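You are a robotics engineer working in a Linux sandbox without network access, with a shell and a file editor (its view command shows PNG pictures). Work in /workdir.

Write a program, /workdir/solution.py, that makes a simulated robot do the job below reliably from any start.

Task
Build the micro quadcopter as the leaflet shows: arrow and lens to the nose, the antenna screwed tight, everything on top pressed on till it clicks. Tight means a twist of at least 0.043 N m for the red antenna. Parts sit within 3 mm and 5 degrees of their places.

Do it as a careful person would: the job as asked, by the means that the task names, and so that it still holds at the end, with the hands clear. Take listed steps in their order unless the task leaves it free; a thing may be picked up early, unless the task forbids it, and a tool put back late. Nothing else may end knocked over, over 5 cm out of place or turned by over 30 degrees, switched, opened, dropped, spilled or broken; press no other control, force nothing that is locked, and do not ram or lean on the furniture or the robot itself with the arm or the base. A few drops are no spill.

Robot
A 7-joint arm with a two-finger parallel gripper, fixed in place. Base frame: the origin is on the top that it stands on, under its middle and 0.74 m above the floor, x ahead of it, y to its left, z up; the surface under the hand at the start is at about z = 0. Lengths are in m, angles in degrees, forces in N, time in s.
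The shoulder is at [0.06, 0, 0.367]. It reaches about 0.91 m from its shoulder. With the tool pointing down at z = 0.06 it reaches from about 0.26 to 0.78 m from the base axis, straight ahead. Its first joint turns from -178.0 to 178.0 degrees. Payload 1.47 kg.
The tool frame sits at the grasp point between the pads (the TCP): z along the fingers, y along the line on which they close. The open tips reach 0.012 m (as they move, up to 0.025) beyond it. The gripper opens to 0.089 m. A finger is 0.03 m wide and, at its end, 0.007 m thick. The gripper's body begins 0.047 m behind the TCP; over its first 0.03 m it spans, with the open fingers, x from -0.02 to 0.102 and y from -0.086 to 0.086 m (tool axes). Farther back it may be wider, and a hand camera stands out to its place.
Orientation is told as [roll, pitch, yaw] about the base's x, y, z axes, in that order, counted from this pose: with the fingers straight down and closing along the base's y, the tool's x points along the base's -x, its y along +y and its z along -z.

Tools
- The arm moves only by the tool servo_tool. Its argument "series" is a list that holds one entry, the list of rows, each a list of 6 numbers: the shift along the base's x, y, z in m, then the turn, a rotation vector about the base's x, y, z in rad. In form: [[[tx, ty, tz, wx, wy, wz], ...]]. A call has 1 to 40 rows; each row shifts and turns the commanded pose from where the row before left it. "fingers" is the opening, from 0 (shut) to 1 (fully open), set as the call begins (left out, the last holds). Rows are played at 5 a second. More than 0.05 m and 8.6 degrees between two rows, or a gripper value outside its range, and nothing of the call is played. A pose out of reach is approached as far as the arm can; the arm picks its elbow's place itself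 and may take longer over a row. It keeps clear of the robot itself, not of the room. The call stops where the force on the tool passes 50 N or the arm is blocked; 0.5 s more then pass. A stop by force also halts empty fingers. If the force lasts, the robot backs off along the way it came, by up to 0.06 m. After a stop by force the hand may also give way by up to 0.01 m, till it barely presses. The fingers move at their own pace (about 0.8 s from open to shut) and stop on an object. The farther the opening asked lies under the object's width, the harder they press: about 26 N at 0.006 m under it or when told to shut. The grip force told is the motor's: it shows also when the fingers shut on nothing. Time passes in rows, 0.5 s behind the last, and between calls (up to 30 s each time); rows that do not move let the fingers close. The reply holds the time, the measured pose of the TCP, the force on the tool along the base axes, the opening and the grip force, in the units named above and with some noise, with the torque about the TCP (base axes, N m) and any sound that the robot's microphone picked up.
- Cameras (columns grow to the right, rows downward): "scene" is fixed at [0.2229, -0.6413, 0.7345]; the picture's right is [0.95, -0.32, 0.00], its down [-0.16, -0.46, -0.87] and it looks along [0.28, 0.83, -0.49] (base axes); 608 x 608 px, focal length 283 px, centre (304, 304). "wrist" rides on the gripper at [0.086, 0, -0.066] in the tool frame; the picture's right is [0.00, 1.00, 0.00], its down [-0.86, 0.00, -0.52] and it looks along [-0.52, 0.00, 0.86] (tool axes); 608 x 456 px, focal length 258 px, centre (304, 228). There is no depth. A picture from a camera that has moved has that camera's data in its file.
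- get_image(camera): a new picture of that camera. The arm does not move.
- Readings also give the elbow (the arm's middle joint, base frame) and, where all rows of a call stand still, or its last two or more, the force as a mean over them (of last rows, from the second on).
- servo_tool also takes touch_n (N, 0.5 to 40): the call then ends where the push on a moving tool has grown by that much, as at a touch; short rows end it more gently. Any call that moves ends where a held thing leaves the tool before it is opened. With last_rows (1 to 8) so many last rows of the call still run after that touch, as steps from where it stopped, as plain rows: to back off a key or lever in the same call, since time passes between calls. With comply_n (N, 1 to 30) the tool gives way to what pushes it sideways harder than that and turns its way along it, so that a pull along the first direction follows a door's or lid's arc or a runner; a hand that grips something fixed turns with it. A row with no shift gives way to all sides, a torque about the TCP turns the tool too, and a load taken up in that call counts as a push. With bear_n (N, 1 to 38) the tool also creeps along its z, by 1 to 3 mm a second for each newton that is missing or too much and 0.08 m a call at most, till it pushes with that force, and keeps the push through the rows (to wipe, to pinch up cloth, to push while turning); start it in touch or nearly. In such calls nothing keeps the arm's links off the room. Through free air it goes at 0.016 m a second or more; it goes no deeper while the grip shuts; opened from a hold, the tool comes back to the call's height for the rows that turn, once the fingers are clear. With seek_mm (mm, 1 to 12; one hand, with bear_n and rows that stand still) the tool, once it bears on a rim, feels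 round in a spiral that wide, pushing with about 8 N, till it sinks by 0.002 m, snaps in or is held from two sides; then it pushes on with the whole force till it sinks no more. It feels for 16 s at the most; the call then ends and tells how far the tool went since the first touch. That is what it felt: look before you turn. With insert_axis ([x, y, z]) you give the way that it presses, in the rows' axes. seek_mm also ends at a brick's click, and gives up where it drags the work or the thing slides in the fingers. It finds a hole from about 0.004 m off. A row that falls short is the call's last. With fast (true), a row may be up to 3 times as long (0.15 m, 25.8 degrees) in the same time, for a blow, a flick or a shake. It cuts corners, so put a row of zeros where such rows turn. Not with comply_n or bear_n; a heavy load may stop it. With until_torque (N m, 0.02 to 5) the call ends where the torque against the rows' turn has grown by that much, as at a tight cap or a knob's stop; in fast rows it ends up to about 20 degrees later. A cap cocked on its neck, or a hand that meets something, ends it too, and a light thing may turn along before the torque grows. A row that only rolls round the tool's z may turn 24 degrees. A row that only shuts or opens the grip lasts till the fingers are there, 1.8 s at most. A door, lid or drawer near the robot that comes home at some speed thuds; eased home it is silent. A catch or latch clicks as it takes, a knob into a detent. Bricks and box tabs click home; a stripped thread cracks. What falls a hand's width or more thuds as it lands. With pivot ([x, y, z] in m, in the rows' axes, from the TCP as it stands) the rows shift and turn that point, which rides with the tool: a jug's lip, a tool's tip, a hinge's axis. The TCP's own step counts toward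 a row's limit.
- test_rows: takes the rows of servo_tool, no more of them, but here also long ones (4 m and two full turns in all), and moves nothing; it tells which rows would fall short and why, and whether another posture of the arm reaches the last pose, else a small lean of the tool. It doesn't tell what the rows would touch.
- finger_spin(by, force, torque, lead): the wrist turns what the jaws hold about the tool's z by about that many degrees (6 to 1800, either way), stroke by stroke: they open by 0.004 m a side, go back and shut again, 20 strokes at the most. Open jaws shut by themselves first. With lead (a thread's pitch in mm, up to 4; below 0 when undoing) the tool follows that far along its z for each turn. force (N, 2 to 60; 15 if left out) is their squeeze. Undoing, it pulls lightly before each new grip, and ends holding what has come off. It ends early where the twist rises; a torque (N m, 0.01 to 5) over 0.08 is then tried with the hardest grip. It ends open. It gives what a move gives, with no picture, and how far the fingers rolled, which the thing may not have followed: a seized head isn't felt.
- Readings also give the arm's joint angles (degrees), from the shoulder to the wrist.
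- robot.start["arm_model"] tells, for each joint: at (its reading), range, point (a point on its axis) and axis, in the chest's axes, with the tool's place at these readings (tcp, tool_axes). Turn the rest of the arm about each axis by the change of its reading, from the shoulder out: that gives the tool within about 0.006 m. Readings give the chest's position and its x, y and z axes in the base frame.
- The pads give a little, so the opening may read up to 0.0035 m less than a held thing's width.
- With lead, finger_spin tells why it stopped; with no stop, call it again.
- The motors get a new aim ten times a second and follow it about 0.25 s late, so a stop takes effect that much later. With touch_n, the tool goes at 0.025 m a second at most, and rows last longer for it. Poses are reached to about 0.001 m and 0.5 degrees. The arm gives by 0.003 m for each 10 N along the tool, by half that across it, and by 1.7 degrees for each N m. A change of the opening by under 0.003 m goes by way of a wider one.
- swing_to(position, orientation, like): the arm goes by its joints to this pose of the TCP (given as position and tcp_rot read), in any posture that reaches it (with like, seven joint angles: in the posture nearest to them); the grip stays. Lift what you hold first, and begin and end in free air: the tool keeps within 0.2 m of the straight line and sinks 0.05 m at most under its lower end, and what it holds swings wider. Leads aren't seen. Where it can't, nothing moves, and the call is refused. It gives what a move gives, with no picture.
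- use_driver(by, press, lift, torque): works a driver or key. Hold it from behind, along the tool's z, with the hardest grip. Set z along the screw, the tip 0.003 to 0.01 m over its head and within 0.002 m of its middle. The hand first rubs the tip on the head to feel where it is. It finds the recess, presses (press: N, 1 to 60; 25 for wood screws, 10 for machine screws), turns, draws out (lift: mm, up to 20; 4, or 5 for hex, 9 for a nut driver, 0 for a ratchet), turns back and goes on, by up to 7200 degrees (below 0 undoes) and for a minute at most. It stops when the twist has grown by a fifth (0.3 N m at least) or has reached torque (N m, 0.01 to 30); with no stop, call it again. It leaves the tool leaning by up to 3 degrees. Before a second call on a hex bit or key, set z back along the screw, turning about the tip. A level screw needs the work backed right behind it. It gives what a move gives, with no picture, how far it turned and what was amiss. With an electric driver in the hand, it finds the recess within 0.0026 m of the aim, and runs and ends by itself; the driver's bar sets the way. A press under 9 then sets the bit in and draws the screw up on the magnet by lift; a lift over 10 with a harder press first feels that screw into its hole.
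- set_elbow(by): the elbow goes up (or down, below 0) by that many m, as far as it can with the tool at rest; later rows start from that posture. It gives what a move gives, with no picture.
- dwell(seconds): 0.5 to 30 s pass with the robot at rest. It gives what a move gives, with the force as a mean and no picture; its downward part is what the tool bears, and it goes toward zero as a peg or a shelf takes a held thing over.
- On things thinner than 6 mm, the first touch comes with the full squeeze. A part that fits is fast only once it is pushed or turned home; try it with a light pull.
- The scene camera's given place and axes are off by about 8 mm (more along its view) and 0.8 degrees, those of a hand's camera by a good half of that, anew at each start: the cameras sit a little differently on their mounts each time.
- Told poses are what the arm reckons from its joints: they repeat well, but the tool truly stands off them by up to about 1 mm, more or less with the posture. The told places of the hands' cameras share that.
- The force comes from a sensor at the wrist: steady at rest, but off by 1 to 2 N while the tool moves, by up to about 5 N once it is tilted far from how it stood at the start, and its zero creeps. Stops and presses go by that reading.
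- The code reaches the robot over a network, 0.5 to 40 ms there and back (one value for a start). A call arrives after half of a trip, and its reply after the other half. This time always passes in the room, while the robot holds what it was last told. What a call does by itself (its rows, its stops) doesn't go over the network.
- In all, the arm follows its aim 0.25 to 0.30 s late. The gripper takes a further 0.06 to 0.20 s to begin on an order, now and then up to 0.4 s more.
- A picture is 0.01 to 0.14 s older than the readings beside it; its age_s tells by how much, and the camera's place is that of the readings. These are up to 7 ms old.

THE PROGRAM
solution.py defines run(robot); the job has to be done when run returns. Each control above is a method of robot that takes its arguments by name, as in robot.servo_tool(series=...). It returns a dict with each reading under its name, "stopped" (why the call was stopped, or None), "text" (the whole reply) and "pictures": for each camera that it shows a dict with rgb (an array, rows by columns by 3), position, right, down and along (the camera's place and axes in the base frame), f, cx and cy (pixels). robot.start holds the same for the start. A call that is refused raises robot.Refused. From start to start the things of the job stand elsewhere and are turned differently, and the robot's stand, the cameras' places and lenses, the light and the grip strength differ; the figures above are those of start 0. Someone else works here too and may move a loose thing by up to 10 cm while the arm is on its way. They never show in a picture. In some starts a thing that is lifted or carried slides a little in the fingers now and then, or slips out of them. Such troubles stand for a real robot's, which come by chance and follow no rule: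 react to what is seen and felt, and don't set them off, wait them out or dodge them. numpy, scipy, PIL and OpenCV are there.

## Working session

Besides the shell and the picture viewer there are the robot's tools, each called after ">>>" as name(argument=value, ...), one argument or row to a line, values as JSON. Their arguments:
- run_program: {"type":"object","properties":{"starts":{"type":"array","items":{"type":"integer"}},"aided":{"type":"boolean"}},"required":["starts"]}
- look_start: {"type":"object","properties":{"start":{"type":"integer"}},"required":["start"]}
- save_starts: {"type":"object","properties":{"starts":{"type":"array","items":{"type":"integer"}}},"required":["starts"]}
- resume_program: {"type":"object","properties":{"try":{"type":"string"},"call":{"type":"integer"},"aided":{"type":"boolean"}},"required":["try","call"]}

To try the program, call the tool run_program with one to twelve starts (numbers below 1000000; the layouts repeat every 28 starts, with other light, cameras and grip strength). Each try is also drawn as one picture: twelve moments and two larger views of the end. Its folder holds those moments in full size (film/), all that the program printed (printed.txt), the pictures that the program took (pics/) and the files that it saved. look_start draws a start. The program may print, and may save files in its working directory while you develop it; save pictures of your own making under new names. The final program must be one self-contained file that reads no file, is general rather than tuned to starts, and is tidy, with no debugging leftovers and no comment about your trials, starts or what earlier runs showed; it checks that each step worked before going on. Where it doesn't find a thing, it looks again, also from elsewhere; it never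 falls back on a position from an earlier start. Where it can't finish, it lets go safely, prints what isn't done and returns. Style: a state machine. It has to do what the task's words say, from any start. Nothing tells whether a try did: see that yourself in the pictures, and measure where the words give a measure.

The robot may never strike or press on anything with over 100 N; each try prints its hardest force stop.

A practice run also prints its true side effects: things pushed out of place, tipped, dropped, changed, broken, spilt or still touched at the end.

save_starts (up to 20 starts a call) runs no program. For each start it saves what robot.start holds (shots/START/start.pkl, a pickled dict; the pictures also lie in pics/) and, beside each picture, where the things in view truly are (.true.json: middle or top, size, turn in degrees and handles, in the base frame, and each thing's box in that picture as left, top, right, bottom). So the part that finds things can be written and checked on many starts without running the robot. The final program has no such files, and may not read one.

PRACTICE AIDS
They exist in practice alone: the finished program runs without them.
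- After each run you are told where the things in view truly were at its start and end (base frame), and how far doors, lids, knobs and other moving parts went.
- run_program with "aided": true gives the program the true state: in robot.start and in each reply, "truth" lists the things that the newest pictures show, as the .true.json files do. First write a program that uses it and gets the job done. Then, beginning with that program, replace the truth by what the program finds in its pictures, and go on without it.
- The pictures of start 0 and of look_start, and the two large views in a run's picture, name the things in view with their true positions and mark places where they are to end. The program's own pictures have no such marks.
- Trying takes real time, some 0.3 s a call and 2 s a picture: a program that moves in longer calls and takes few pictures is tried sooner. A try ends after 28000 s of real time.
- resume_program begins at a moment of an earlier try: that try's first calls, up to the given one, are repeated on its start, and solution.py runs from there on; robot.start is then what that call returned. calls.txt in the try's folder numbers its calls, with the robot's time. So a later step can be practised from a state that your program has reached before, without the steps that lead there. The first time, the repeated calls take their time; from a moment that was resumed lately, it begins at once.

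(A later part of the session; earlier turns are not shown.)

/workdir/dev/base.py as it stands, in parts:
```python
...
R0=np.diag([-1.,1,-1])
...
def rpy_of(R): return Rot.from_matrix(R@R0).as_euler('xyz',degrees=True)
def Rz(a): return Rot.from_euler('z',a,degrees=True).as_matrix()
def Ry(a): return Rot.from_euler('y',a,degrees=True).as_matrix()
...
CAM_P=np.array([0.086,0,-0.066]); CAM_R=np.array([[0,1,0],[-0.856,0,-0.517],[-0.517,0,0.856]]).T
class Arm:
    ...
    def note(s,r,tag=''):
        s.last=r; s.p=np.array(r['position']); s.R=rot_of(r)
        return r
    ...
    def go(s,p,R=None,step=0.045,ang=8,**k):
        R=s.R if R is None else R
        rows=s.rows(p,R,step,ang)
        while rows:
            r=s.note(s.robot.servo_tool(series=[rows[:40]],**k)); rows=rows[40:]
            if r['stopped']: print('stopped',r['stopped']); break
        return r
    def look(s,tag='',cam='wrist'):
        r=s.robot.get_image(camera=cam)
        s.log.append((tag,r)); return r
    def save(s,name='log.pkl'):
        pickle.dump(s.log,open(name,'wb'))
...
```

View /workdir/tmp/m.png

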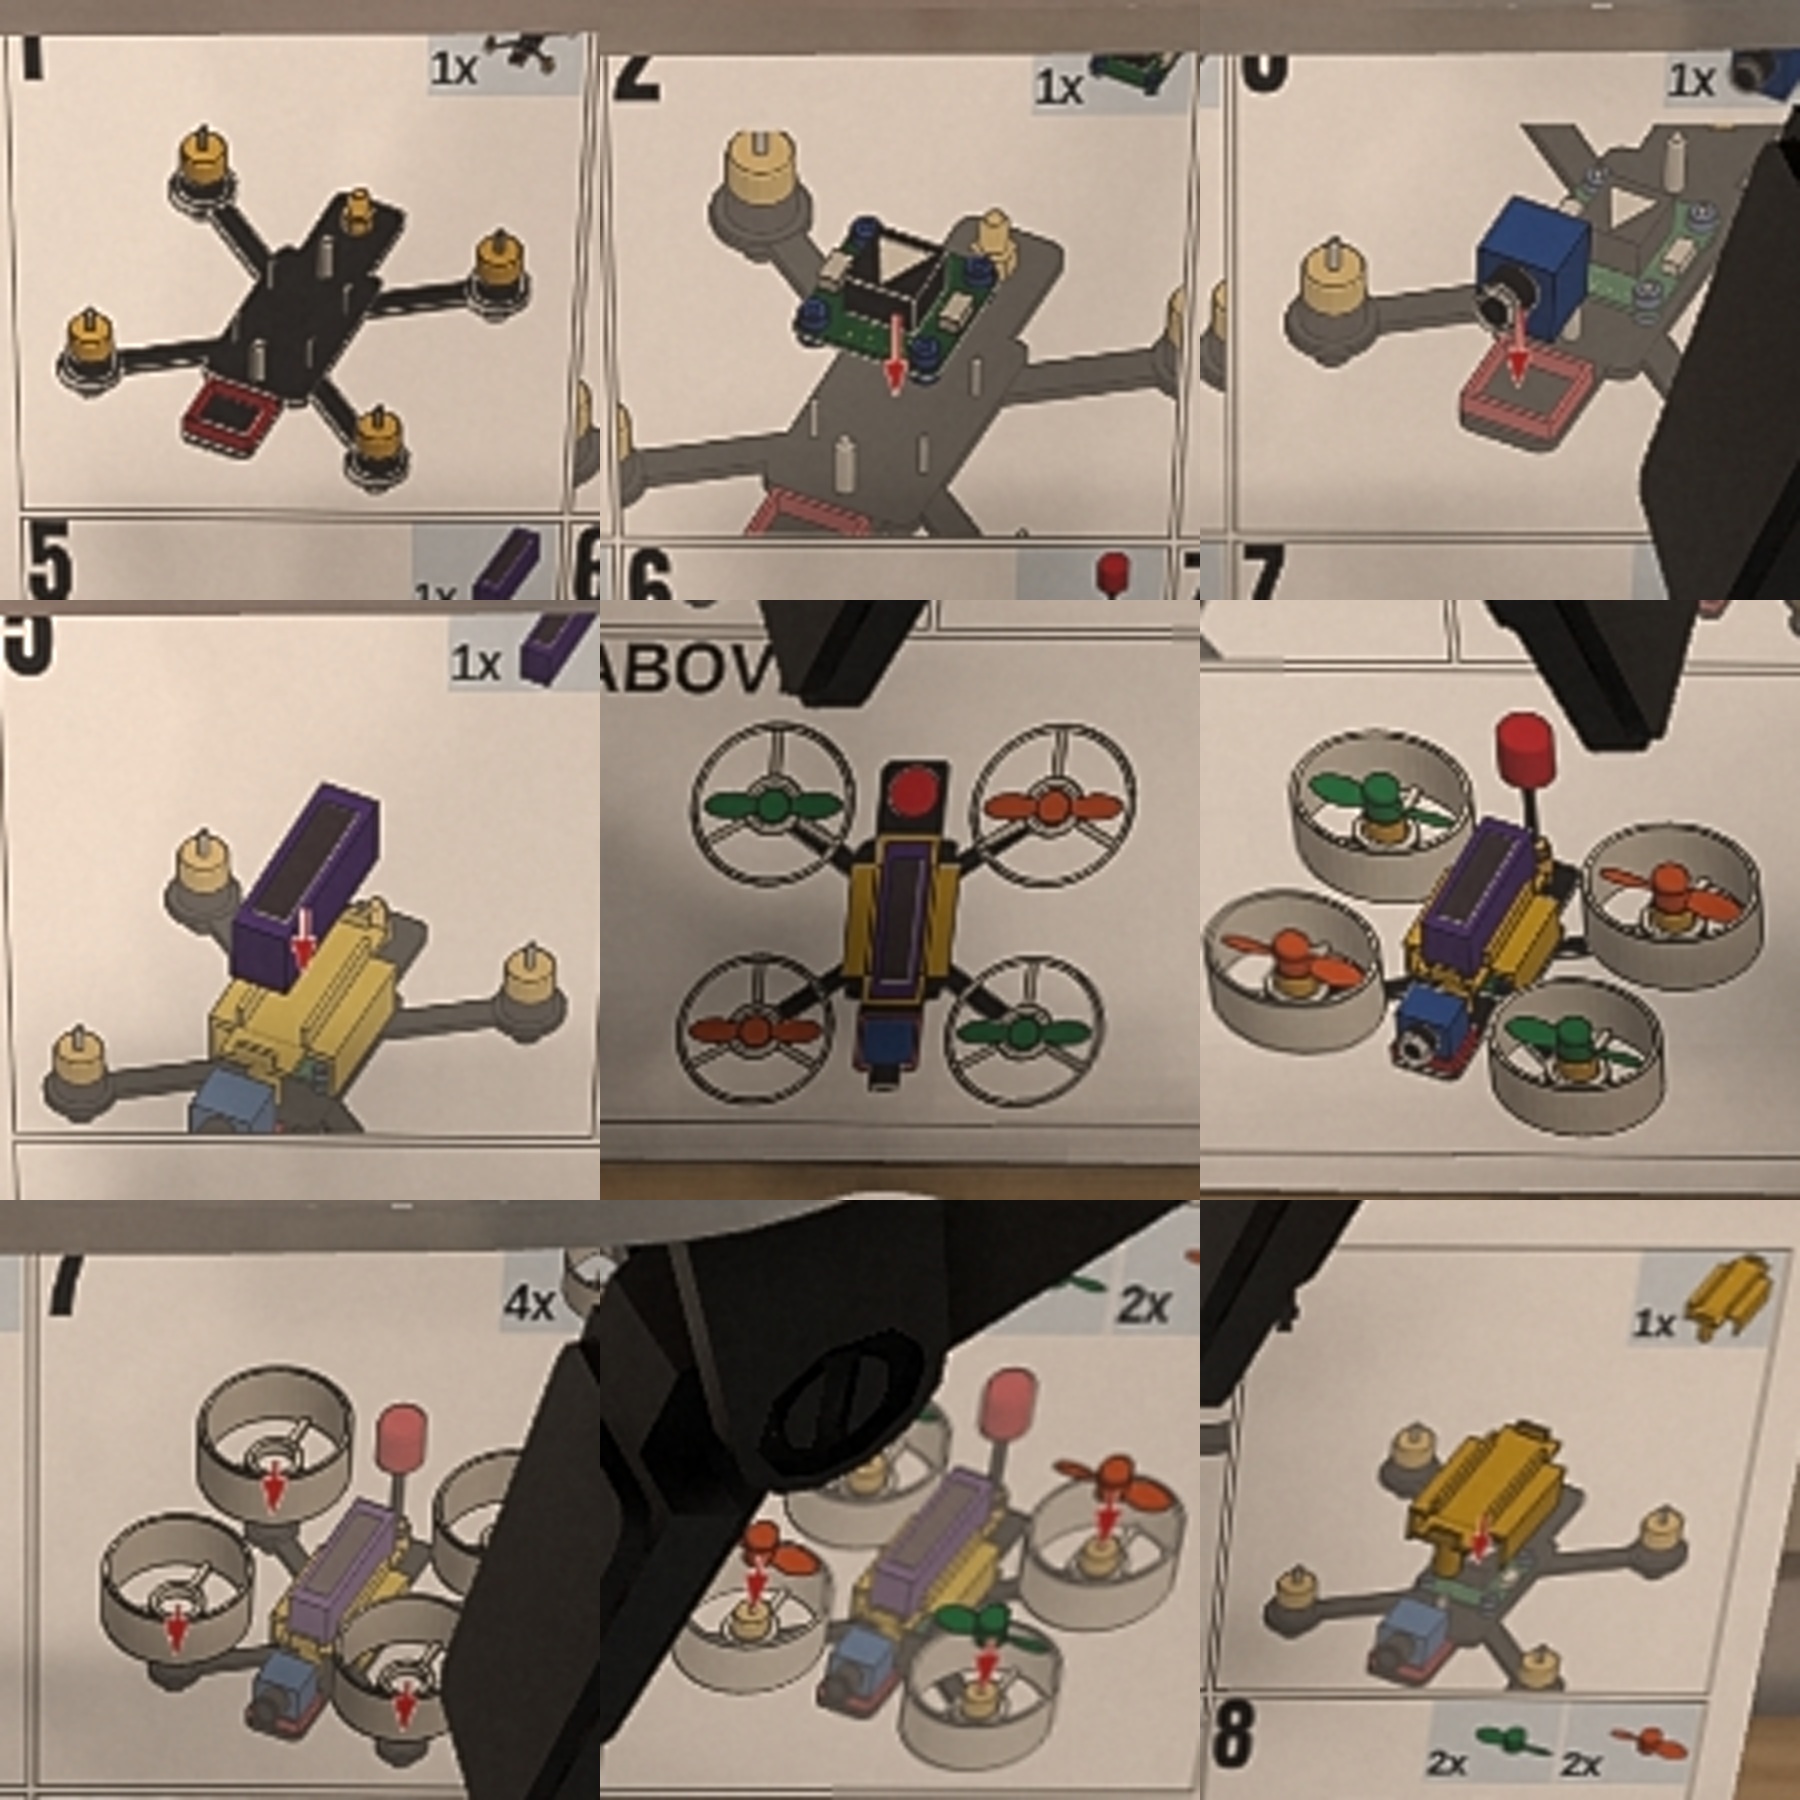

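```bash
cd /workdir && cat >> dev/base.py <<'E'
class Kin:
    def __init__(s,start):
        m=start['arm_model']; c=np.array(start['chest position']); A=np.array(start['chest axes']).T
        s.at=np.array(m['at']); s.range=np.array(m['range'])
        s.pt=np.array(m['point'])@A.T+c; s.ax=np.array(m['axis'])@A.T; s.ax/=np.linalg.norm(s.ax,axis=1)[:,None]
        s.p=A@m['tcp']+c; s.R=Rot.from_matrix(A@np.array(m['tool_axes']).T).as_matrix()
    def fk(s,q):
        R=np.eye(3); t=np.zeros(3); P=[];A=[]
        E=Rot.from_rotvec(s.ax*np.radians(np.array(q)-s.at)[:,None]).as_matrix()
        for i in range(7):
            P.append(R@s.pt[i]+t); A.append(R@s.ax[i])
            t=t+R@(s.pt[i]-E[i]@s.pt[i]); R=R@E[i]
        return R@s.p+t,R@s.R,np.array(P),np.array(A)
    def ik(s,p,R):
        az=np.degrees(np.arctan2(p[1],p[0]-0.06)); yaw=np.degrees(np.arctan2(-R[1,0],-R[0,0]))
        q=np.array([az,10,0,100,0,70,(az-yaw)%360-180.])
        for it in range(60):
            pp,RR,P,A=s.fk(q)
            e=np.r_[p-pp,0.3*Rot.from_matrix(R@RR.T).as_rotvec()]
            if np.linalg.norm(e)<1e-5: break
            J=np.vstack([np.cross(A,pp-P).T,0.3*A.T]); J[:,2]=0
            d=J.T@np.linalg.solve(J@J.T+1e-4*np.eye(6),e); d=np.degrees(d); d*=min(1,20/abs(d).max()); q+=d
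        q[6]=(q[6]+180)%360-180
        return q,np.linalg.norm(e)<1e-3 and (q>s.range[:,0]).all() and (q<s.range[:,1]).all()
E
python3 - <<'E'
import sys,pickle; sys.path.insert(0,'/workdir/dev')
from base import *
s=pickle.load(open('/workdir/shots/0/start.pkl','rb'))
k=Kin(s)
np.set_printoptions(precision=4,suppress=True)
print(k.fk(np.zeros(7)))
print(k.fk([0,0,0,90,0,90,0]))
for i in range(1,4):
    s2=pickle.load(open(f'/workdir/shots/{i}/start.pkl','rb')); print(k.fk(s2['joint angles'])[0],s2['position'], Kin(s2).fk(np.zeros(7))[0])
print(k.ik(np.array([0.375,0.28,0.1]),Rz(180)@R0))
E
```

```text
(array([-0.041 , -0.0001,  1.2494]), array([[-1.    , -0.0003, -0.0001],
       [ 0.0003, -1.    ,  0.0001],
       [-0.0001,  0.0001,  1.    ]]), array([[ 0.06  , -0.0002,  0.3671],
       [ 0.06  , -0.0002,  0.3671],
       [ 0.06  , -0.0002,  0.6602],
       [ 0.1125, -0.0002,  0.6601],
       [ 0.035 , -0.0002,  1.0026],
       [ 0.035 , -0.0002,  1.0026],
       [-0.041 , -0.0001,  1.0996]]), array([[ 0.    ,  0.    ,  1.    ],
       [ 0.0003,  1.    ,  0.    ],
       [ 0.0001,  0.    ,  1.    ],
       [ 0.0004,  1.    , -0.    ],
       [-0.0001, -0.    ,  1.    ],
       [ 0.0003,  1.    , -0.    ],
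       [-0.0001,  0.0001,  1.    ]]))
(array([ 0.531 , -0.0003,  0.4908]), array([[ 1.    , -0.0004,  0.0001],
       [-0.0004, -1.    ,  0.0001],
       [ 0.0001, -0.0001, -1.    ]]), array([[ 0.06  , -0.0002,  0.3671],
       [ 0.06  , -0.0002,  0.3671],
       [ 0.06  , -0.0002,  0.6602],
       [ 0.1125, -0.0002,  0.6601],
       [ 0.455 , -0.0004,  0.7376],
       [ 0.455 , -0.0004,  0.7376],
       [ 0.531 , -0.0003,  0.6406]]), array([[ 0.    ,  0.    ,  1.    ],
       [ 0.0003,  1.    ,  0.    ],
       [ 0.0001,  0.    ,  1.    ],
       [ 0.0004,  1.    , -0.    ],
       [ 1.    , -0.0004,  0.0001],
       [ 0.0004,  1.    ,  0.0001],
       [ 0.0001,  0.0001, -1.    ]]))
[0.367  0.1363 0.3685] [0.367, 0.1366, 0.3686] [-0.0409  0.      1.2492]
[0.3354 0.1409 0.3301] [0.3355, 0.1416, 0.3304] [-0.0409 -0.      1.2494]
[ 0.4519 -0.1029  0.302 ] [0.4516, -0.103, 0.302] [-0.041  -0.0001  1.2493]
(array([ 41.6625,  17.5927,   0.    , 139.0504,  -0.0106,  23.3614,
        41.6457]), np.True_)
```

```bash
cd /workdir && cat >> dev/base.py <<'E'
def tip_z(w): return 0.012+np.sqrt(0.055**2-(w/2-0.009)**2)-0.042039
def grid(x,y,z,s=0.008):
    return np.stack(np.meshgrid(*[np.linspace(a,b,max(2,int(np.ceil((b-a)/s))+1)) for a,b in (x,y,z)]),-1).reshape(-1,3)
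def hand_pts(w):
    t=tip_z(w); P=[]
    for sg in (-1,1):
        P.append(grid((-.015,.015),(w/2,w/2+.01),(t-.04,t))*[1,sg,1])
        P.append(grid((-.015,.015),(w/2,w/2+.04),(t-.07,t-.04))*[1,sg,1])
    P.append(grid((-.02,.102),(-.04,.04),(-.08,-.047)))
    P.append(grid((-.045,.11),(-.06,.06),(-.16,-.08),0.02))
    return np.vstack(P)
def truth_clear(p,R,w,things):
    P=hand_pts(w)@R.T+p; d=P[:,2].min()-0.018
    for t in things:
        if 'board' in t['name']: continue
        Q=(P-t['centre'])@Rz(t['yaw'])
        if 'leaflet' in t['name']:
            d=min(d,np.maximum(np.maximum(abs(Q[:,0])-.21,(-Q[:,1]-.0965+.364*P[:,2])*.94),P[:,2]-.265).min())
        else:
            e=abs(Q)-np.array(t['size'])/2
            if t['tilt']>1: e=(np.linalg.norm(Q,axis=1)-np.linalg.norm(t['size'])/2)[:,None]
            d=min(d,e.max(1).min())
    d=min(d,(abs(P-[0,0,0.05])-[0.2,0.2,0.05]).max(1).min())
    return d
E
cat dev/base.py > solution.py; cat >> solution.py <<'E'
def run(robot):
    a=Arm(robot); k=Kin(robot.start); T=robot.start['truth']
    if isinstance(T,dict): T=T['things']
    print(T[0])
    def up(): a.go([a.p[0],a.p[1],max(a.p[2],0.17)])
    p=np.array([0.375,0.28,0.25]); R=Rz(-90)@R0
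    a.go([0.3,0.3,0.38]); 
    r=a.note(robot.swing_to(position=list(p),orientation=list(rpy_of(R)),like=list(k.ik(p,R)[0]))); print(r['text'])
    a.go(p,R); print(a.last['text']); a.look('over')
    done=set()
    for name in ['carbon frame','green flight controller','yellow cover','slim purple battery','green propeller','white duct','blue camera','red antenna']:
        t=[x for x in T if x['name']==name]; t=t[2] if name=='white duct' else t[0]
        c=np.array(t['centre']); az=np.degrees(np.arctan2(c[1],c[0]-.06))
        for rel,tilt,off in [(50,0,0),(90,22,60),(135,0,25),(180,22,60),(225,0,25),(270,22,60),(310,22,65)]:
            yaw=az+rel
            R=Rz(yaw)@Ry(-tilt)@R0
            ray=Rz(yaw)@np.array([np.sin(np.radians(off)),0,-np.cos(np.radians(off))])
            for dist in np.arange(0.06 if name!='carbon frame' else 0.11,0.2,0.005):
                p=c-ray*dist-R@CAM_P
                if truth_clear(p,R,0.089,T)>0.006: break
            else: continue
            if not k.ik(p,R)[1] or truth_clear(np.r_[p[:2],0.17],R,.089,T)<0.01: continue
            up(); a.go(np.r_[p[:2],max(p[2],0.17)],R); r=a.go(p,R)
            a.go(p,R); 
            a.log.append((name,a.last,robot.get_image(camera='wrist')))
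            print(name,rel,round(dist,3),((a.p-p)*1000).round(1),r['joint angles'])
    a.save()
E
```

```text
(no output)
```

>>> run_program(
  starts=[0],
  aided=true,
)

```text
start 0: the program ran to its end; ended at 245 s after 264 calls; force stops 0; side effects: none; picture: runs/005_start0/film.png
truly, at the start (base frame, m): green flight controller middle [0.553, 0.336, 0.025], turned 11.0 degrees; blue camera middle [0.252, 0.205, 0.028], turned -8.0 degrees; yellow cover middle [0.614, 0.215, 0.031], turned -27.0 degrees; slim purple battery middle [0.611, 0.116, 0.01], turned 100.0 degrees; red antenna middle [0.21, 0.232, 0.048], turned -66.0 degrees; white duct middle [0.187, 0.154, 0.029], turned 162.0 degrees; white duct middle [0.115, 0.376, 0.029], turned -124.0 degrees; white duct middle [0.427, 0.156, 0.029], turned -147.0 degrees; white duct middle [0.478, 0.384, 0.029], turned 168.0 degrees; orange propeller middle [0.272, 0.107, 0.007], turned -138.0 degrees; orange propeller middle [0.717, 0.339, 0.007], turned -179.0 degrees; green propeller middle [0.348, 0.107, 0.007], turned -30.0 degrees; green propeller middle [0.633, 0.389, 0.025], turned 159.0 degrees; grey wire reel middle [-0.015, 0.649, 0.377], turned 180.0 degrees; quadcopter leaflet middle [0.403, 0.542, 0.133], turned -2.0 degrees; carbon frame middle [0.375, 0.28, 0.042], turned 0.0 degrees
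truly, at the end (base frame, m): green flight controller middle [0.553, 0.336, 0.025], turned 11.0 degrees; blue camera middle [0.252, 0.205, 0.028], turned -8.0 degrees; yellow cover middle [0.614, 0.215, 0.031], turned -27.0 degrees; slim purple battery middle [0.611, 0.116, 0.01], turned 100.0 degrees; red antenna middle [0.21, 0.232, 0.048], turned -66.0 degrees; white duct middle [0.187, 0.154, 0.029], turned 162.0 degrees; white duct middle [0.115, 0.376, 0.029], turned -124.0 degrees; white duct middle [0.427, 0.156, 0.029], turned -147.0 degrees; white duct middle [0.478, 0.384, 0.029], turned 168.0 degrees; orange propeller middle [0.272, 0.107, 0.007], turned -138.0 degrees; green propeller middle [0.348, 0.107, 0.007], turned -30.0 degrees; green propeller middle [0.633, 0.389, 0.025], turned 159.0 degrees; carbon frame middle [0.375, 0.28, 0.042], turned 0.0 degrees; blue jig board middle [0.375, 0.28, 0.017], turned 0.0 degrees; landing pad middle [-0.12, 0.317, 0.001], its own corners [[-0.287, 0.159, 0.001], [0.04, 0.155, 0.001], [0.039, 0.485, 0.001], [-0.143, 0.375, 0.001]], 88% lying open; quadcopter leaflet middle [0.403, 0.542, 0.133], turned -2.0 degrees
  71.  111.4] [-32.1, 86.3, 93.2, 87.8, -88.7, 91.3, -175.5]
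slim purple battery 225 0.105 [ 0.  -0.5 -0.2] [-53.3, 95.1, 82.0, 105.0, -96.6, 83.6, -4.7]
slim purple battery 270 0.13 [ 0.3 -0.1  0.2] [-32.3, 86.6, 77.0, 96.1, -101.6, 93.9, -37.5]
slim purple battery 310 0.2 [0.4 0.2 0.9] [-42.3, 83.5, 77.8, 119.8, -110.3, 86.2, -61.9]
green propeller 50 0.135 [ 0.5 -0.2  0.6] [-57.0, 87.5, 81.5, 141.8, -95.0, 83.0, -165.5]
green propeller 90 0.13 [ 22.1  73.1 124.9] [-61.4, 109.3, 101.9, 145.1, -90.7, 108.6, -175.5]
green propeller 135 0.105 [ 62.6  48.4 134. ] [-61.5, 107.6, 101.9, 145.0, -89.7, 107.4, -175.4]
green propeller 180 0.13 [ 17.2  62.9 127.2] [-61.5, 107.6, 101.9, 145.0, -89.7, 107.4, -175.4]
green propeller 225 0.105 [ 42.1 103.5 134. ] [-61.5, 107.6, 101.9, 145.0, -89.7, 107.4, -175.4]
green propeller 270 0.165 [-0.6  0.4  0.6] [-49.3, 89.6, 80.4, 148.1, -102.2, 106.1, -11.7]
white duct 50 0.115 [-0.8  0.2 -0.4] [-43.5, 96.2, 86.3, 123.8, -97.4, 90.4, -172.6]
white duct 90 0.085 [ 34.2  48.4 126.5] [-45.1, 92.2, 98.0, 125.3, -86.6, 96.0, -175.3]
white duct 135 0.125 [52.5 63.7 93.5] [-45.3, 92.2, 98.1, 125.4, -86.4, 96.1, -175.4]
white duct 180 0.09 [ 46.1  86.5 124.8] [-45.3, 92.2, 98.1, 125.4, -86.4, 96.1, -175.4]
white duct 225 0.085 [ 40.4 122.5 129.8] [-45.3, 92.2, 98.1, 125.4, -86.4, 96.1, -175.3]
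white duct 270 0.12 [ 0.4 -0.6  0.2] [-44.2, 87.7, 80.8, 133.2, -103.3, 101.8, -24.4]
white duct 310 0.195 [ 0.3  0.5 -0.1] [-49.7, 85.7, 81.9, 151.8, -112.1, 96.4, -51.0]
blue camera 50 0.075 [-0.4 -0.5  0.4] [-34.3, 94.6, 75.5, 145.3, -104.6, 86.0, -164.5]
blue camera 90 0.16 [-28.8  89.   89.1] [-39.9, 110.9, 101.6, 150.4, -89.9, 109.7, -175.5]
blue camera 135 0.15 [15.7 64.8 71.3] [-38.0, 117.7, 103.3, 150.4, -92.0, 116.6, -175.4]
blue camera 180 0.155 [-29.8  43.3  94.4] [-37.5, 117.6, 103.7, 150.6, -91.6, 116.9, -175.2]
blue camera 225 0.175 [-12.   78.   51.2] [-36.3, 116.9, 104.1, 150.3, -91.1, 117.2, -175.3]
red antenna 50 0.08 [0.5 0.9 0.2] [-26.2, 97.4, 79.9, 147.7, -102.5, 90.9, -165.0]
red antenna 90 0.18 [-56.   90.6  60.7] [-29.6, 115.3, 102.7, 151.2, -91.0, 114.1, -175.3]
red antenna 135 0.155 [ 3.5 67.  48.4] [-28.9, 117.4, 103.2, 151.4, -91.7, 116.2, -175.4]
red antenna 180 0.08 [  0.2  92.2 112. ] [-28.0, 117.7, 103.6, 151.6, -91.8, 117.1, -175.2]
red antenna 225 0.155 [-26.5  82.6  49.2] [-27.2, 117.3, 103.9, 151.3, -91.1, 117.2, -175.3]
red antenna 270 0.185 [-0.3  0.7  0.1] [-12.1, 82.4, 89.8, 152.9, -89.1, 104.8, -6.5]
```

```bash
cd /workdir && head -60 runs/005_start0/printed.txt | cut -c1-200; cat > dev/mont.py <<'E'
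import numpy as np, cv2
from PIL import Image
def montage(ims,cols,path='/workdir/tmp/m.png'):
    ims=list(ims)
    h=max(i.shape[0] for i in ims); w=max(i.shape[1] for i in ims)
    ims=[np.pad(i,((0,h-i.shape[0]),(0,w-i.shape[1]),(0,0))) for i in ims]
    while len(ims)%cols: ims.append(ims[0]*0)
    Image.fromarray(np.vstack([np.hstack(ims[r:r+cols]) for r in range(0,len(ims),cols)]).astype(np.uint8)).save(path)
def proj(pic,X):
    d=np.asarray(X)-pic['position']; z=d@pic['along']
    return np.stack([pic['cx']+pic['f']*(d@pic['right'])/z,pic['cy']+pic['f']*(d@pic['down'])/z],-1)
def crop(im,uv,w,out=450,flip=False,gamma=1):
    s=out/w; M=np.array([[s,0,out/2-s*uv[0]],[0,s,out/2-s*uv[1]]])
    r=cv2.warpAffine(np.ascontiguousarray(im),M,(out,out),flags=cv2.INTER_CUBIC)
    if gamma!=1: r=(255*(r/255.)**gamma).astype(np.uint8)
    return r[::-1,::-1] if flip else r
E
python3 - <<'E'
import sys,pickle; sys.path.insert(0,'/workdir/dev')
from mont import *
L=pickle.load(open('/workdir/runs/005_start0/log.pkl','rb'))
montage([l[2]['pictures']['wrist']['rgb'][::-1,::-1] for l in L if l[0]=='carbon frame']+[L[0][1]['pictures']['wrist']['rgb']],3)
E
```

```text
{'name': 'green flight controller', 'centre': [0.553, 0.336, 0.025], 'size': [0.033, 0.033, 0.013], 'yaw': 11.0, 'tilt': 0, 'foot_top_z': [0.018, 0.032]}
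clock: 3.7
position: [0.3756, 0.2796, 0.2501]
tcp_rot: [-0.2, -0.2, -89.9]
force: [-0.3, 0.1, 0.2]
moment: [-0.01, -0.05, -0.01]
grip_width: 0.0887
finger_force: 0.0
joint angles: [38.7, -3.1, 2.9, 133.9, 0.2, 49.5, -48.7]
elbow: [0.0871, 0.0252, 0.662]
chest position: [0.0, -0.0002, 0.3671]
chest axes: [[1.0, 0.0, 0.0], [0.0, 1.0, 0.0], [0.0, 0.0, 1.0]]
clock: 4.5
position: [0.3744, 0.2803, 0.2496]
tcp_rot: [0.0, 0.3, -89.9]
force: [-0.3, 0.3, -0.3]
moment: [-0.04, -0.05, 0.0]
grip_width: 0.0887
finger_force: 0.1
joint angles: [38.7, -3.4, 2.9, 134.4, 0.6, 48.8, -48.9]
elbow: [0.086, 0.0239, 0.6629]
joints allow a turn about the tool's z of: [220.0, -120.0]
chest position: [0.0, -0.0002, 0.3671]
chest axes: [[1.0, 0.0, 0.0], [0.0, 1.0, 0.0], [0.0, 0.0, 1.0]]
carbon frame 50 0.11 [-0.1 -0.6 -0.3] [53.3, 27.5, -3.6, 125.5, 4.1, 27.2, 134.5]
carbon frame 90 0.14 [0.2 0.2 0.1] [29.4, 23.5, 3.0, 133.2, 39.2, 33.4, 45.7]
carbon frame 135 0.115 [ 0.3 -0.4 -0.1] [40.1, 18.2, 4.7, 143.8, -4.4, 18.4, 52.3]
carbon frame 180 0.14 [-0.8 -0.8 -0.4] [35.9, 34.0, 6.1, 112.2, -4.1, 56.2, 2.9]
carbon frame 225 0.115 [-0.4 -0.3 -0.6] [28.2, 18.5, 8.3, 143.7, -8.0, 18.4, -43.1]
carbon frame 270 0.14 [-0.6 -0.5  0.5] [40.1, 24.1, 10.6, 132.2, -46.5, 37.3, -40.8]
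carbon frame 310 0.165 [-0.1 -1.2 -0.3] [36.2, 17.7, 11.6, 144.4, -77.8, 22.0, -50.5]
green flight controller 50 0.1 [-27.9 -17.3  99.6] [-9.0, 84.4, 89.7, 86.3, -86.5, 88.1, -175.4]
green flight controller 90 0.095 [ -7.4  50.  126.6] [-8.9, 86.1, 93.0, 86.2, -88.5, 91.2, -175.4]
green flight controller 135 0.11 [ 18.9  60.9 111.4] [-8.9, 86.1, 93.0, 86.2, -88.5, 91.2, -175.4]
green flight controller 180 0.12 [-19.5  68.6 114.1] [-8.9, 86.1, 93.0, 86.2, -88.5, 91.2, -175.4]
green flight controller 225 0.085 [-0.7 -0.2  0.2] [-26.6, 95.0, 82.0, 97.9, -96.0, 82.7, -7.4]
green flight controller 270 0.09 [ 0.5 -0.7 -0.4] [-8.3, 87.3, 76.0, 87.5, -102.3, 91.9, -44.0]
green flight controller 310 0.15 [ 0.1 -0.4  0.1] [-17.2, 84.9, 76.6, 107.0, -110.2, 82.0, -71.1]
yellow cover 50 0.075 [-16.9   6.5 125.5] [-18.2, 87.1, 93.4, 81.4, -90.0, 91.1, -175.2]
yellow cover 90 0.08 [ 23.   55.3 127.8] [-18.1, 86.8, 93.3, 81.4, -89.7, 91.1, -175.1]
yellow cover 135 0.08 [ 58.2  67.  133.2] [-18.1, 86.7, 93.4, 81.3, -89.6, 91.2, -175.1]
yellow cover 180 0.08 [ 43.3 100.7 128.8] [-18.1, 86.7, 93.4, 81.3, -89.6, 91.2, -175.1]
yellow cover 225 0.08 [-0.1 -0.   0.1] [-40.7, 95.0, 82.1, 99.1, -96.0, 83.0, -7.2]
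yellow cover 270 0.08 [-0.2  0.2  0.1] [-22.7, 87.3, 76.1, 88.2, -102.5, 91.9, -44.7]
yellow cover 310 0.095 [-0.8 -0.2 -0.6] [-30.4, 87.5, 75.2, 99.9, -112.0, 78.9, -77.2]
slim purple battery 50 0.12 [-4.4  1.1 93.4] [-31.9, 90.3, 95.6, 88.0, -92.8, 93.5, -175.6]
slim purple battery 90 0.12 [ 35.9  76.6 128.9] [-32.1, 86.3, 93.2, 87.8, -88.7, 91.3, -175.5]
slim purple battery 135 0.135 [ 59.9  61.3 103.5] [-32.1, 86.3, 93.2, 87.8, -88.7, 91.3, -175.5]
slim purple battery 180 0.155 [  6.7  71.  111.4] [-32.1, 86.3, 93.2, 87.8, -88.7, 91.3, -175.5]
slim purple battery 225 0.105 [ 0.  -0.5 -0.2] [-53.3, 95.1, 82.0, 105.0, -96.6, 83.6, -4.7]
slim purple battery 270 0.13 [ 0.3 -0.1  0.2] [-32.3, 86.6, 77.0, 96.1, -101.6, 93.9, -37.5]
slim purple battery 310 0.2 [0.4 0.2 0.9] [-42.3, 83.5, 77.8, 119.8, -110.3, 86.2, -61.9]
green propeller 50 0.135 [ 0.5 -0.2  0.6] [-57.0, 87.5, 81.5, 141.8, -95.0, 83.0, -165.5]
green propeller 90 0.13 [ 22.1  73.1 124.9] [-61.4, 109.3, 101.9, 145.1, -90.7, 108.6, -175.5]
green propeller 135 0.105 [ 62.6  48.4 134. ] [-61.5, 107.6, 101.9, 145.0, -89.7, 107.4, -175.4]
green propeller 180 0.13 [ 17.2  62.9 127.2] [-61.5, 107.6, 101.9, 145.0, -89.7, 107.4, -175.4]
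green propeller 225 0.105 [ 42.1 103.5 134. ] [-61.5, 107.6, 101.9, 145.0, -89.7, 107.4, -175.4]
green propeller 270 0.165 [-0.6  0.4  0.6] [-49.3, 89.6, 80.4, 148.1, -102.2, 106.1, -11.7]
white duct 50 0.115 [-0.8  0.2 -0.4] [-43.5, 96.2, 86.3, 123.8, -97.4, 90.4, -172.6]
white duct 90 0.085 [ 34.2  48.4 126.5] [-45.1, 92.2, 98.0, 125.3, -86.6, 96.0, -175.3]
```

View /workdir/tmp/m.png

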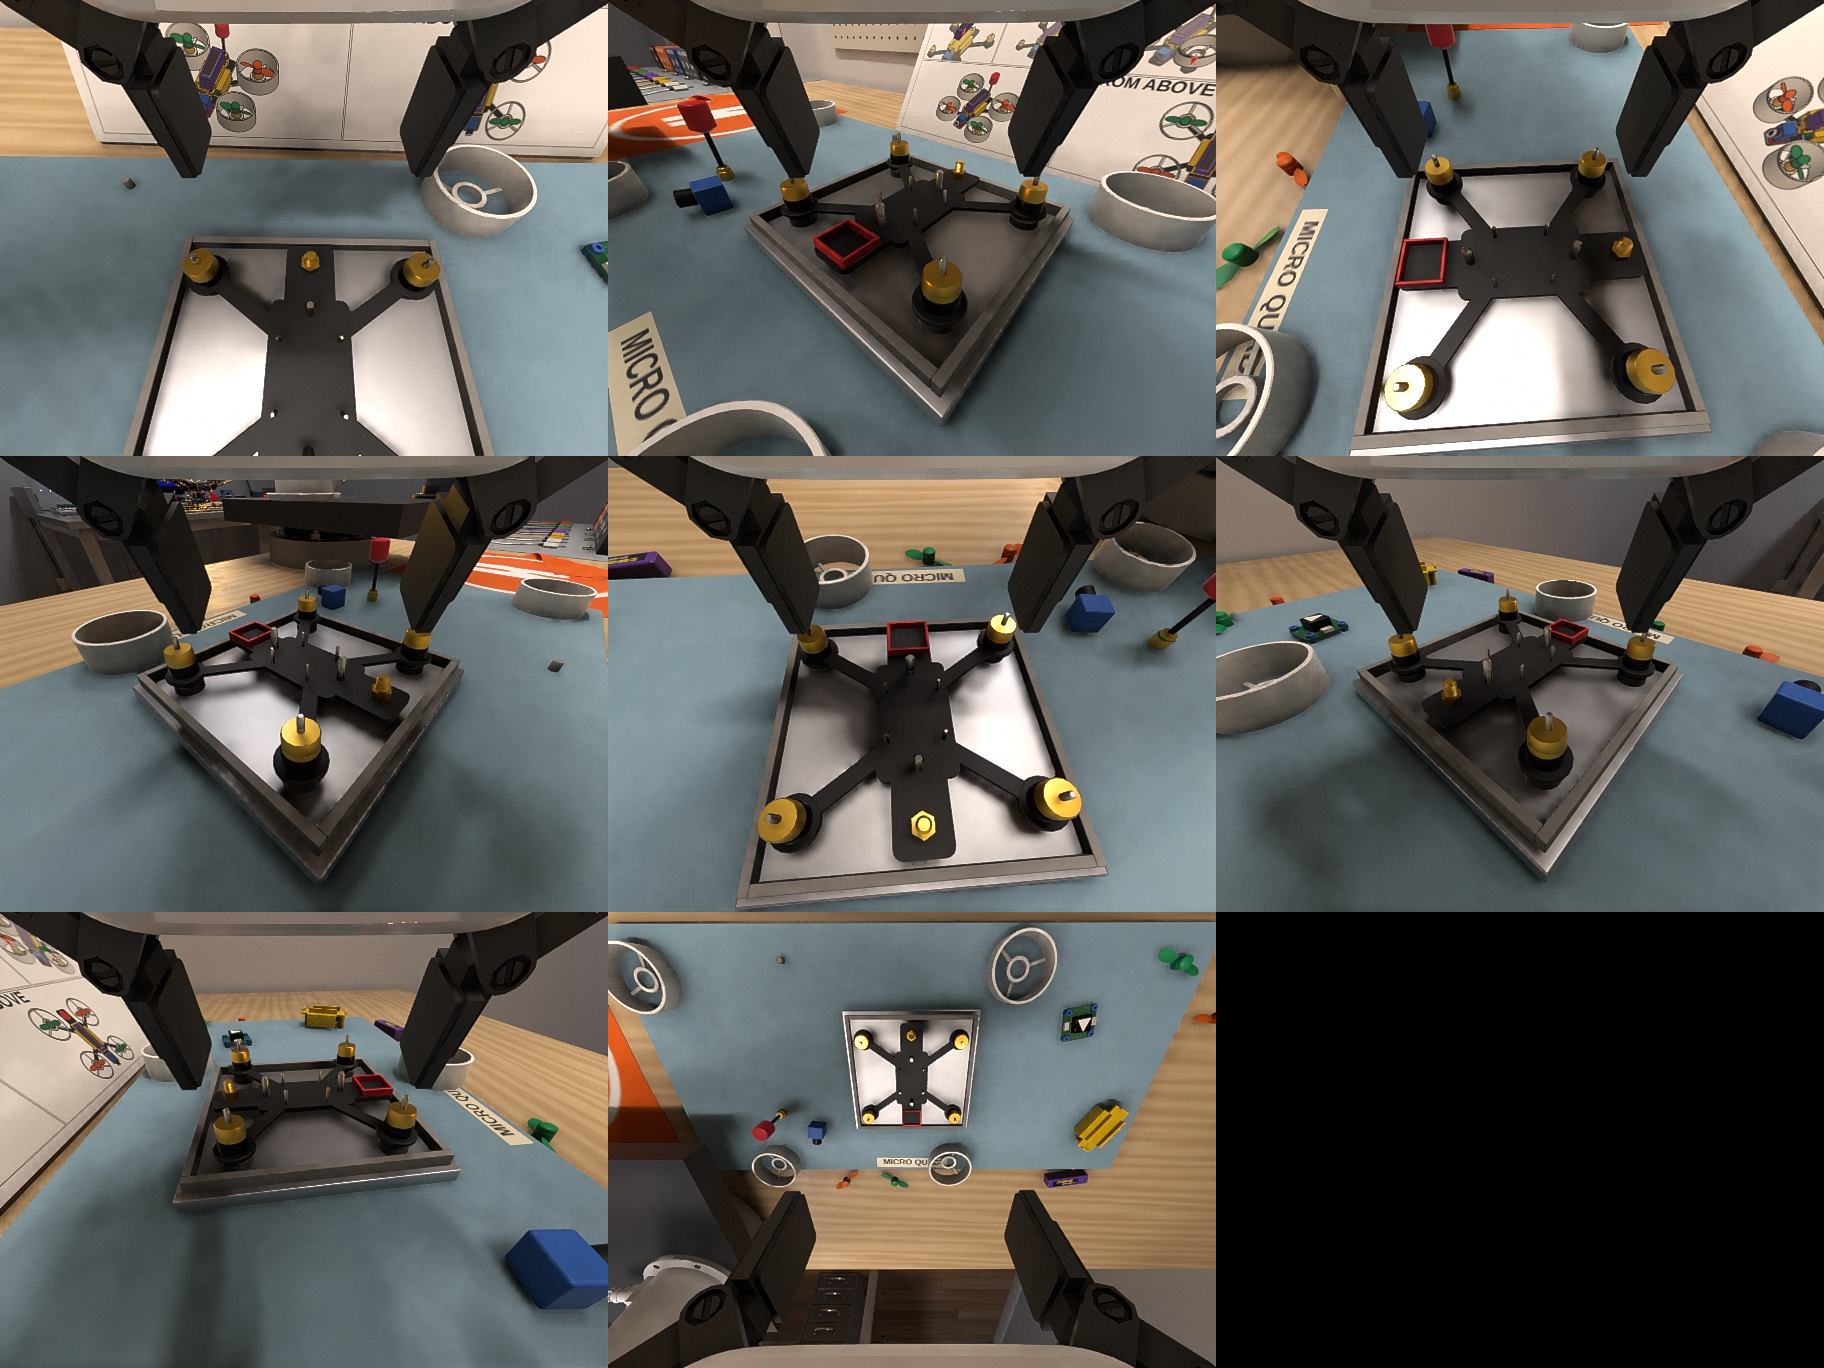

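View /workdir/runs/005_start0/film.png

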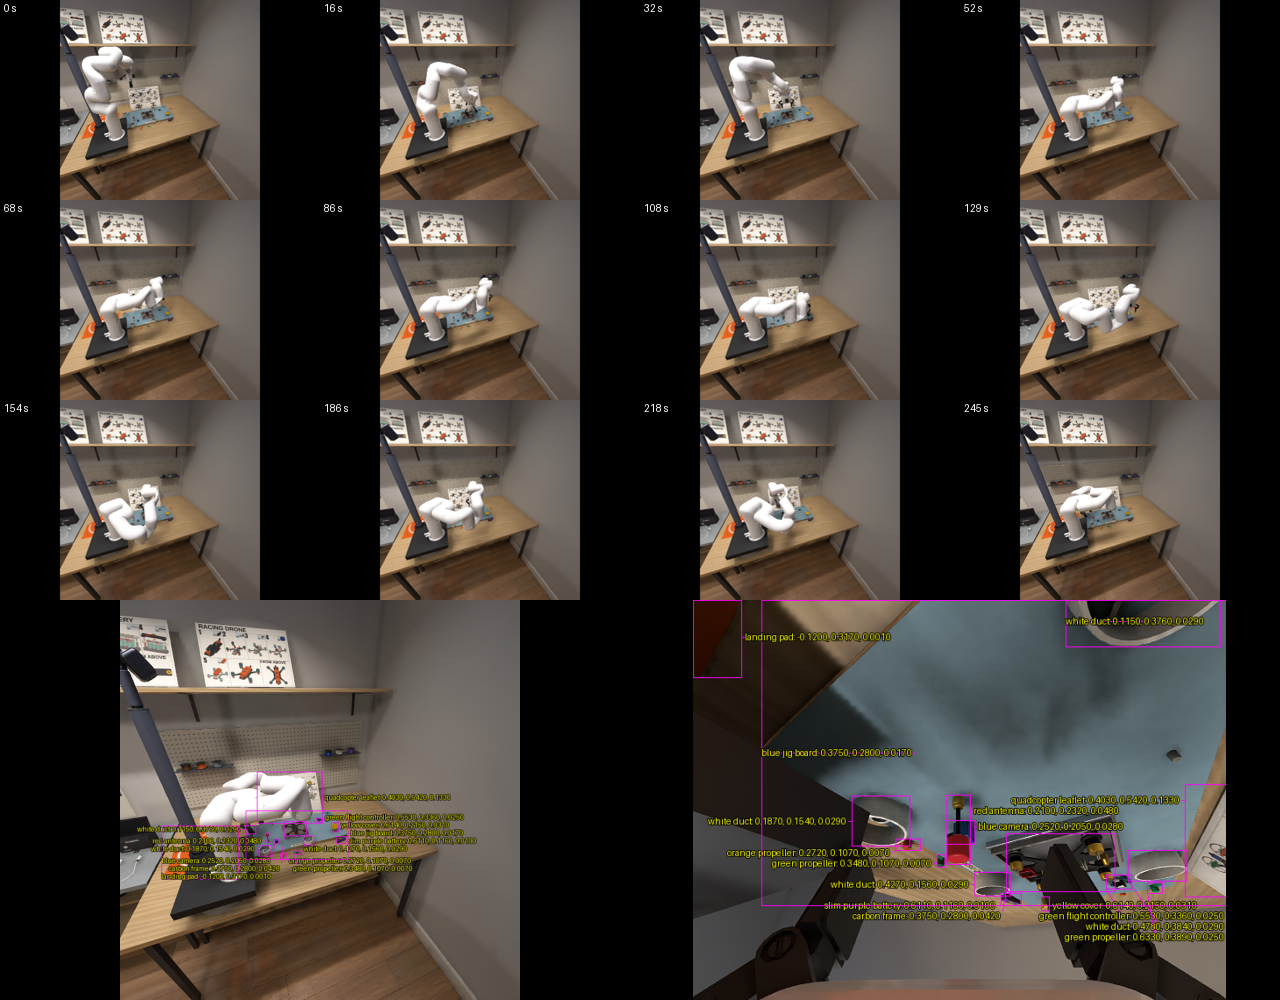

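```bash
cd /workdir && cat >> dev/base.py <<'E'
def split(R):
    z=R[:,2]; ax=np.cross([0,0,-1.],z); n=np.linalg.norm(ax)
    tv=ax/n*np.arctan2(n,-z[2]) if n>1e-9 else np.zeros(3)
    M=Rot.from_rotvec(-tv).as_matrix()@R@R0
    return tv,np.degrees(np.arctan2(M[1,0],M[0,0]))
def azim(p): return np.degrees(np.arctan2(p[1],p[0]-.06))
def rows2(s,p,R,step=0.045,ang=8):
    t0,y0=split(s.R); t1,y1=split(R)
    y0=azim(s.p)+(y0-azim(s.p))%360; y1=azim(p)+(y1-azim(p))%360
    d=np.array(p)-s.p
    n=max(1,int(np.ceil(max(np.linalg.norm(d)/step,(abs(y1-y0)+np.degrees(np.linalg.norm(t1-t0)))/ang))))
    Rs=[Rot.from_rotvec(t0+(t1-t0)*u).as_matrix()@Rz(y0+(y1-y0)*u)@R0 for u in np.linspace(0,1,n+1)]
    return [list(np.r_[d/n,Rot.from_matrix(b@a.T).as_rotvec()]) for a,b in zip(Rs,Rs[1:])]
Arm.rows=rows2
E
cat dev/base.py > solution.py; cat >> solution.py <<'E'
def run(robot):
    a=Arm(robot); k=Kin(robot.start); T=robot.start['truth']
    def up(): a.go([a.p[0],a.p[1],max(a.p[2],0.17)])
    p=np.array([0.375,0.28,0.25]); R=Rz(-90)@R0
    a.go([0.3,0.3,0.38]); a.go(p,R)
    p0=a.p.copy()
    def show(tag,r): print(tag,((np.array(r['position'])-p0)*1000).round(1),r['tcp_rot'],r['force'],r['moment'],r['clock'])
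    for i in range(4): show('zero',robot.servo_tool(series=[[[0,0,0,0,0,0]]]))
    for i in range(3): show('dwell',robot.dwell(seconds=0.5))
    for i in range(6): show('x+.2',robot.servo_tool(series=[[[0.0002,0,0,0,0,0]]]))
    for i in range(6): show('y+1',robot.servo_tool(series=[[[0,0.001,0,0,0,0]]]))
    for i in range(6): show('z-5',robot.servo_tool(series=[[[0,0,-0.005,0,0,0]]]))
    for i in range(4): show('z+20',robot.servo_tool(series=[[[0,0,0.005,0,0,0]]*4]))
    for i in range(4): show('z-20 still',robot.servo_tool(series=[[[0,0,-0.005,0,0,0]]*4+[[0]*6]*2]))
    for i in range(3): show('touch',robot.servo_tool(series=[[[0,0,0.005,0,0,0]]*2],touch_n=3))
    for w in (0.8,0.6,0.4,0.2,0.1,0.0,1.0):
        r=a.note(robot.servo_tool(series=[[[0]*6]],fingers=w)); show(w,r); print(r['grip_width'],r['finger_force'])
        a.log.append(('fingers',a.last,robot.get_image(camera='wrist')))
    for name in ['green flight controller','yellow cover','slim purple battery','green propeller','orange propeller','white duct','blue camera','red antenna']:
        t=[x for x in T if x['name']==name]; t=t[2] if name=='white duct' else t[-1] if name=='green propeller' else t[0]
        c=np.array(t['centre']); az=np.degrees(np.arctan2(c[1],c[0]-.06))
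        for rel,tilt,off in [(50,0,0),(90,22,60),(135,0,25),(180,22,60),(225,0,25),(270,22,60),(310,22,65)]:
            yaw=az+rel
            R=Rz(yaw)@Ry(-tilt)@R0
            ray=Rz(yaw)@np.array([np.sin(np.radians(off)),0,-np.cos(np.radians(off))])
            for dist in np.arange(0.06,0.15,0.005):
                p=c-ray*dist-R@CAM_P
                if truth_clear(p,R,0.089,T)>0.006: break
            else: continue
            if not k.ik(p,R)[1] or truth_clear(np.r_[p[:2],0.17],R,.089,T)<0.01: continue
            up(); a.go(np.r_[p[:2],max(p[2],0.17)],R); r=a.go(p,R)
            a.log.append((name,a.last,robot.get_image(camera='wrist'),t))
            print(name,rel,round(dist,3),((a.p-p)*1000).round(1),r['joint angles'])
    a.save()
E
```

```text
(no output)
```

>>> run_program(
  starts=[0],
  aided=true,
)

```text
start 0: the program ran to its end; ended at 241 s after 180 calls; force stops 0; side effects: none; picture: runs/006_start0/film.png
truly, at the start (base frame, m): green flight controller middle [0.553, 0.336, 0.025], turned 11.0 degrees; blue camera middle [0.252, 0.205, 0.028], turned -8.0 degrees; yellow cover middle [0.614, 0.215, 0.031], turned -27.0 degrees; slim purple battery middle [0.611, 0.116, 0.01], turned 100.0 degrees; red antenna middle [0.21, 0.232, 0.048], turned -66.0 degrees; white duct middle [0.187, 0.154, 0.029], turned 162.0 degrees; white duct middle [0.115, 0.376, 0.029], turned -124.0 degrees; white duct middle [0.427, 0.156, 0.029], turned -147.0 degrees; white duct middle [0.478, 0.384, 0.029], turned 168.0 degrees; orange propeller middle [0.272, 0.107, 0.007], turned -138.0 degrees; orange propeller middle [0.717, 0.339, 0.007], turned -179.0 degrees; green propeller middle [0.348, 0.107, 0.007], turned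 -30.0 degrees; green propeller middle [0.633, 0.389, 0.025], turned 159.0 degrees; grey wire reel middle [-0.015, 0.649, 0.377], turned 180.0 degrees; quadcopter leaflet middle [0.403, 0.542, 0.133], turned -2.0 degrees; carbon frame middle [0.375, 0.28, 0.042], turned 0.0 degrees
truly, at the end (base frame, m): green flight controller middle [0.553, 0.336, 0.025], turned 11.0 degrees; blue camera middle [0.252, 0.205, 0.028], turned -8.0 degrees; yellow cover middle [0.614, 0.215, 0.031], turned -27.0 degrees; slim purple battery middle [0.611, 0.116, 0.01], turned 100.0 degrees; red antenna middle [0.21, 0.232, 0.048], turned -66.0 degrees; white duct middle [0.187, 0.154, 0.029], turned 162.0 degrees; white duct middle [0.115, 0.376, 0.029], turned -124.0 degrees; white duct middle [0.427, 0.156, 0.029], turned -147.0 degrees; white duct middle [0.478, 0.384, 0.029], turned 168.0 degrees; orange propeller middle [0.272, 0.107, 0.007], turned -138.0 degrees; green propeller middle [0.348, 0.107, 0.007], turned -30.0 degrees; carbon frame middle [0.375, 0.28, 0.042], turned 0.0 degrees; blue jig board middle [0.375, 0.28, 0.017], turned 0.0 degrees; landing pad middle [-0.12, 0.317, 0.001], its own corners [[-0.287, 0.159, 0.001], [0.04, 0.155, 0.001], [0.039, 0.485, 0.001], [-0.143, 0.375, 0.001]], 88% lying open; quadcopter leaflet middle [0.403, 0.542, 0.133], turned -2.0 degrees
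0.1, 42.9, -3.1, 103.2, 3.7, 33.9, 45.4]
green flight controller 180 0.12 [-0.9  0.1 -1.1] [32.4, 66.7, 3.9, 56.6, -3.8, 79.1, 1.6]
green flight controller 225 0.085 [ 1.2 -0.3  0.9] [22.2, 45.5, 8.7, 103.8, -12.0, 31.5, -40.6]
green flight controller 270 0.09 [-1.   0.  -0.9] [32.2, 51.9, 7.0, 90.6, -39.7, 46.4, -57.8]
yellow cover 50 0.075 [ 0.6 -0.4  1.4] [39.9, 61.0, -18.4, 74.8, 21.6, 47.5, 124.3]
yellow cover 90 0.08 [ 0.8 -0.1  0.9] [21.1, 50.9, -3.2, 91.9, 36.7, 44.2, 59.8]
yellow cover 135 0.08 [ 0.2 -0.1  1.4] [30.9, 44.3, -6.0, 105.2, 7.4, 30.9, 43.9]
yellow cover 180 0.08 [-1.   0.  -0.4] [21.1, 58.5, 0.3, 74.4, -0.4, 69.3, 0.5]
yellow cover 225 0.08 [-0.4 -0.7 -0.6] [12.4, 44.3, 5.1, 105.6, -7.4, 30.1, -43.9]
yellow cover 270 0.08 [-0.8  0.1 -0.2] [21.4, 50.7, 2.8, 92.4, -36.2, 43.6, -60.0]
yellow cover 310 0.095 [0.8 0.9 1. ] [19.6, 47.2, 2.6, 101.8, -50.0, 24.6, -85.2]
slim purple battery 50 0.12 [ 0.7 -0.3  0.3] [35.9, 53.5, -22.8, 86.5, 26.0, 45.2, 121.2]
slim purple battery 90 0.12 [ 0.4  0.9 -0.3] [13.1, 47.5, -8.3, 98.9, 42.4, 44.3, 52.0]
slim purple battery 135 0.135 [ 0.1  0.3 -1.1] [24.5, 39.0, -10.5, 110.0, 12.1, 32.3, 39.2]
slim purple battery 225 0.105 [0.5 0.4 0. ] [8.6, 41.0, 0.1, 111.5, 0.1, 27.5, -47.9]
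slim purple battery 270 0.13 [-0.5 -0.9 -0.7] [21.7, 46.3, -3.3, 100.2, -30.6, 40.7, -57.8]
green propeller 90 0.09 [ 0.9  0.6 -0.1] [31.1, 72.6, -2.1, 51.1, 27.7, 60.9, 71.5]
green propeller 225 0.1 [1.4 0.1 1.2] [26.7, 60.2, 7.0, 71.9, -8.1, 48.2, -43.4]
orange propeller 50 0.14 [0.5 0.4 1.3] [47.5, 6.8, -6.8, 162.7, 4.7, 10.7, 139.4]
orange propeller 135 0.145 [0.3 0.2 0.4] [63.6, 1.0, -28.3, 177.1, 11.5, 2.3, 42.2]
orange propeller 180 0.13 [-0.4 -0.7  0.1] [45.6, 19.5, -15.9, 153.0, 12.1, 31.2, -8.9]
white duct 50 0.115 [-0.2 -0.6 -0.4] [48.0, 27.0, -15.2, 130.2, 16.6, 24.7, 126.2]
white duct 90 0.085 [ 0.5 -0.6 -0.8] [30.2, 28.4, -7.9, 135.3, 59.4, 30.1, 34.7]
white duct 135 0.125 [-0.3 -0.7  0. ] [38.5, 17.0, -10.0, 147.8, 10.4, 15.9, 40.8]
white duct 180 0.09 [ 0.3  0.4 -0.1] [34.9, 31.7, -11.4, 126.9, 9.3, 44.6, -6.6]
white duct 225 0.085 [ 0.3  0.2 -0.4] [26.8, 23.8, -6.1, 148.1, 15.2, 8.7, -61.8]
white duct 270 0.12 [-0.8 -0.6 -0. ] [43.0, 25.2, -13.1, 137.8, -39.4, 26.4, -44.9]
blue camera 50 0.075 [-0.1  0.5  0.7] [54.8, 22.1, 1.8, 152.7, -5.6, 5.2, 145.2]
red antenna 50 0.08 [ 0.8 -0.4  0.3] [57.7, 16.1, 7.7, 154.6, -12.3, 9.8, 150.1]
red antenna 180 0.08 [ 0.1 -0.7 47.7] [60.2, 3.4, -3.0, 155.8, 0.0, 43.1, -0.2]
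```

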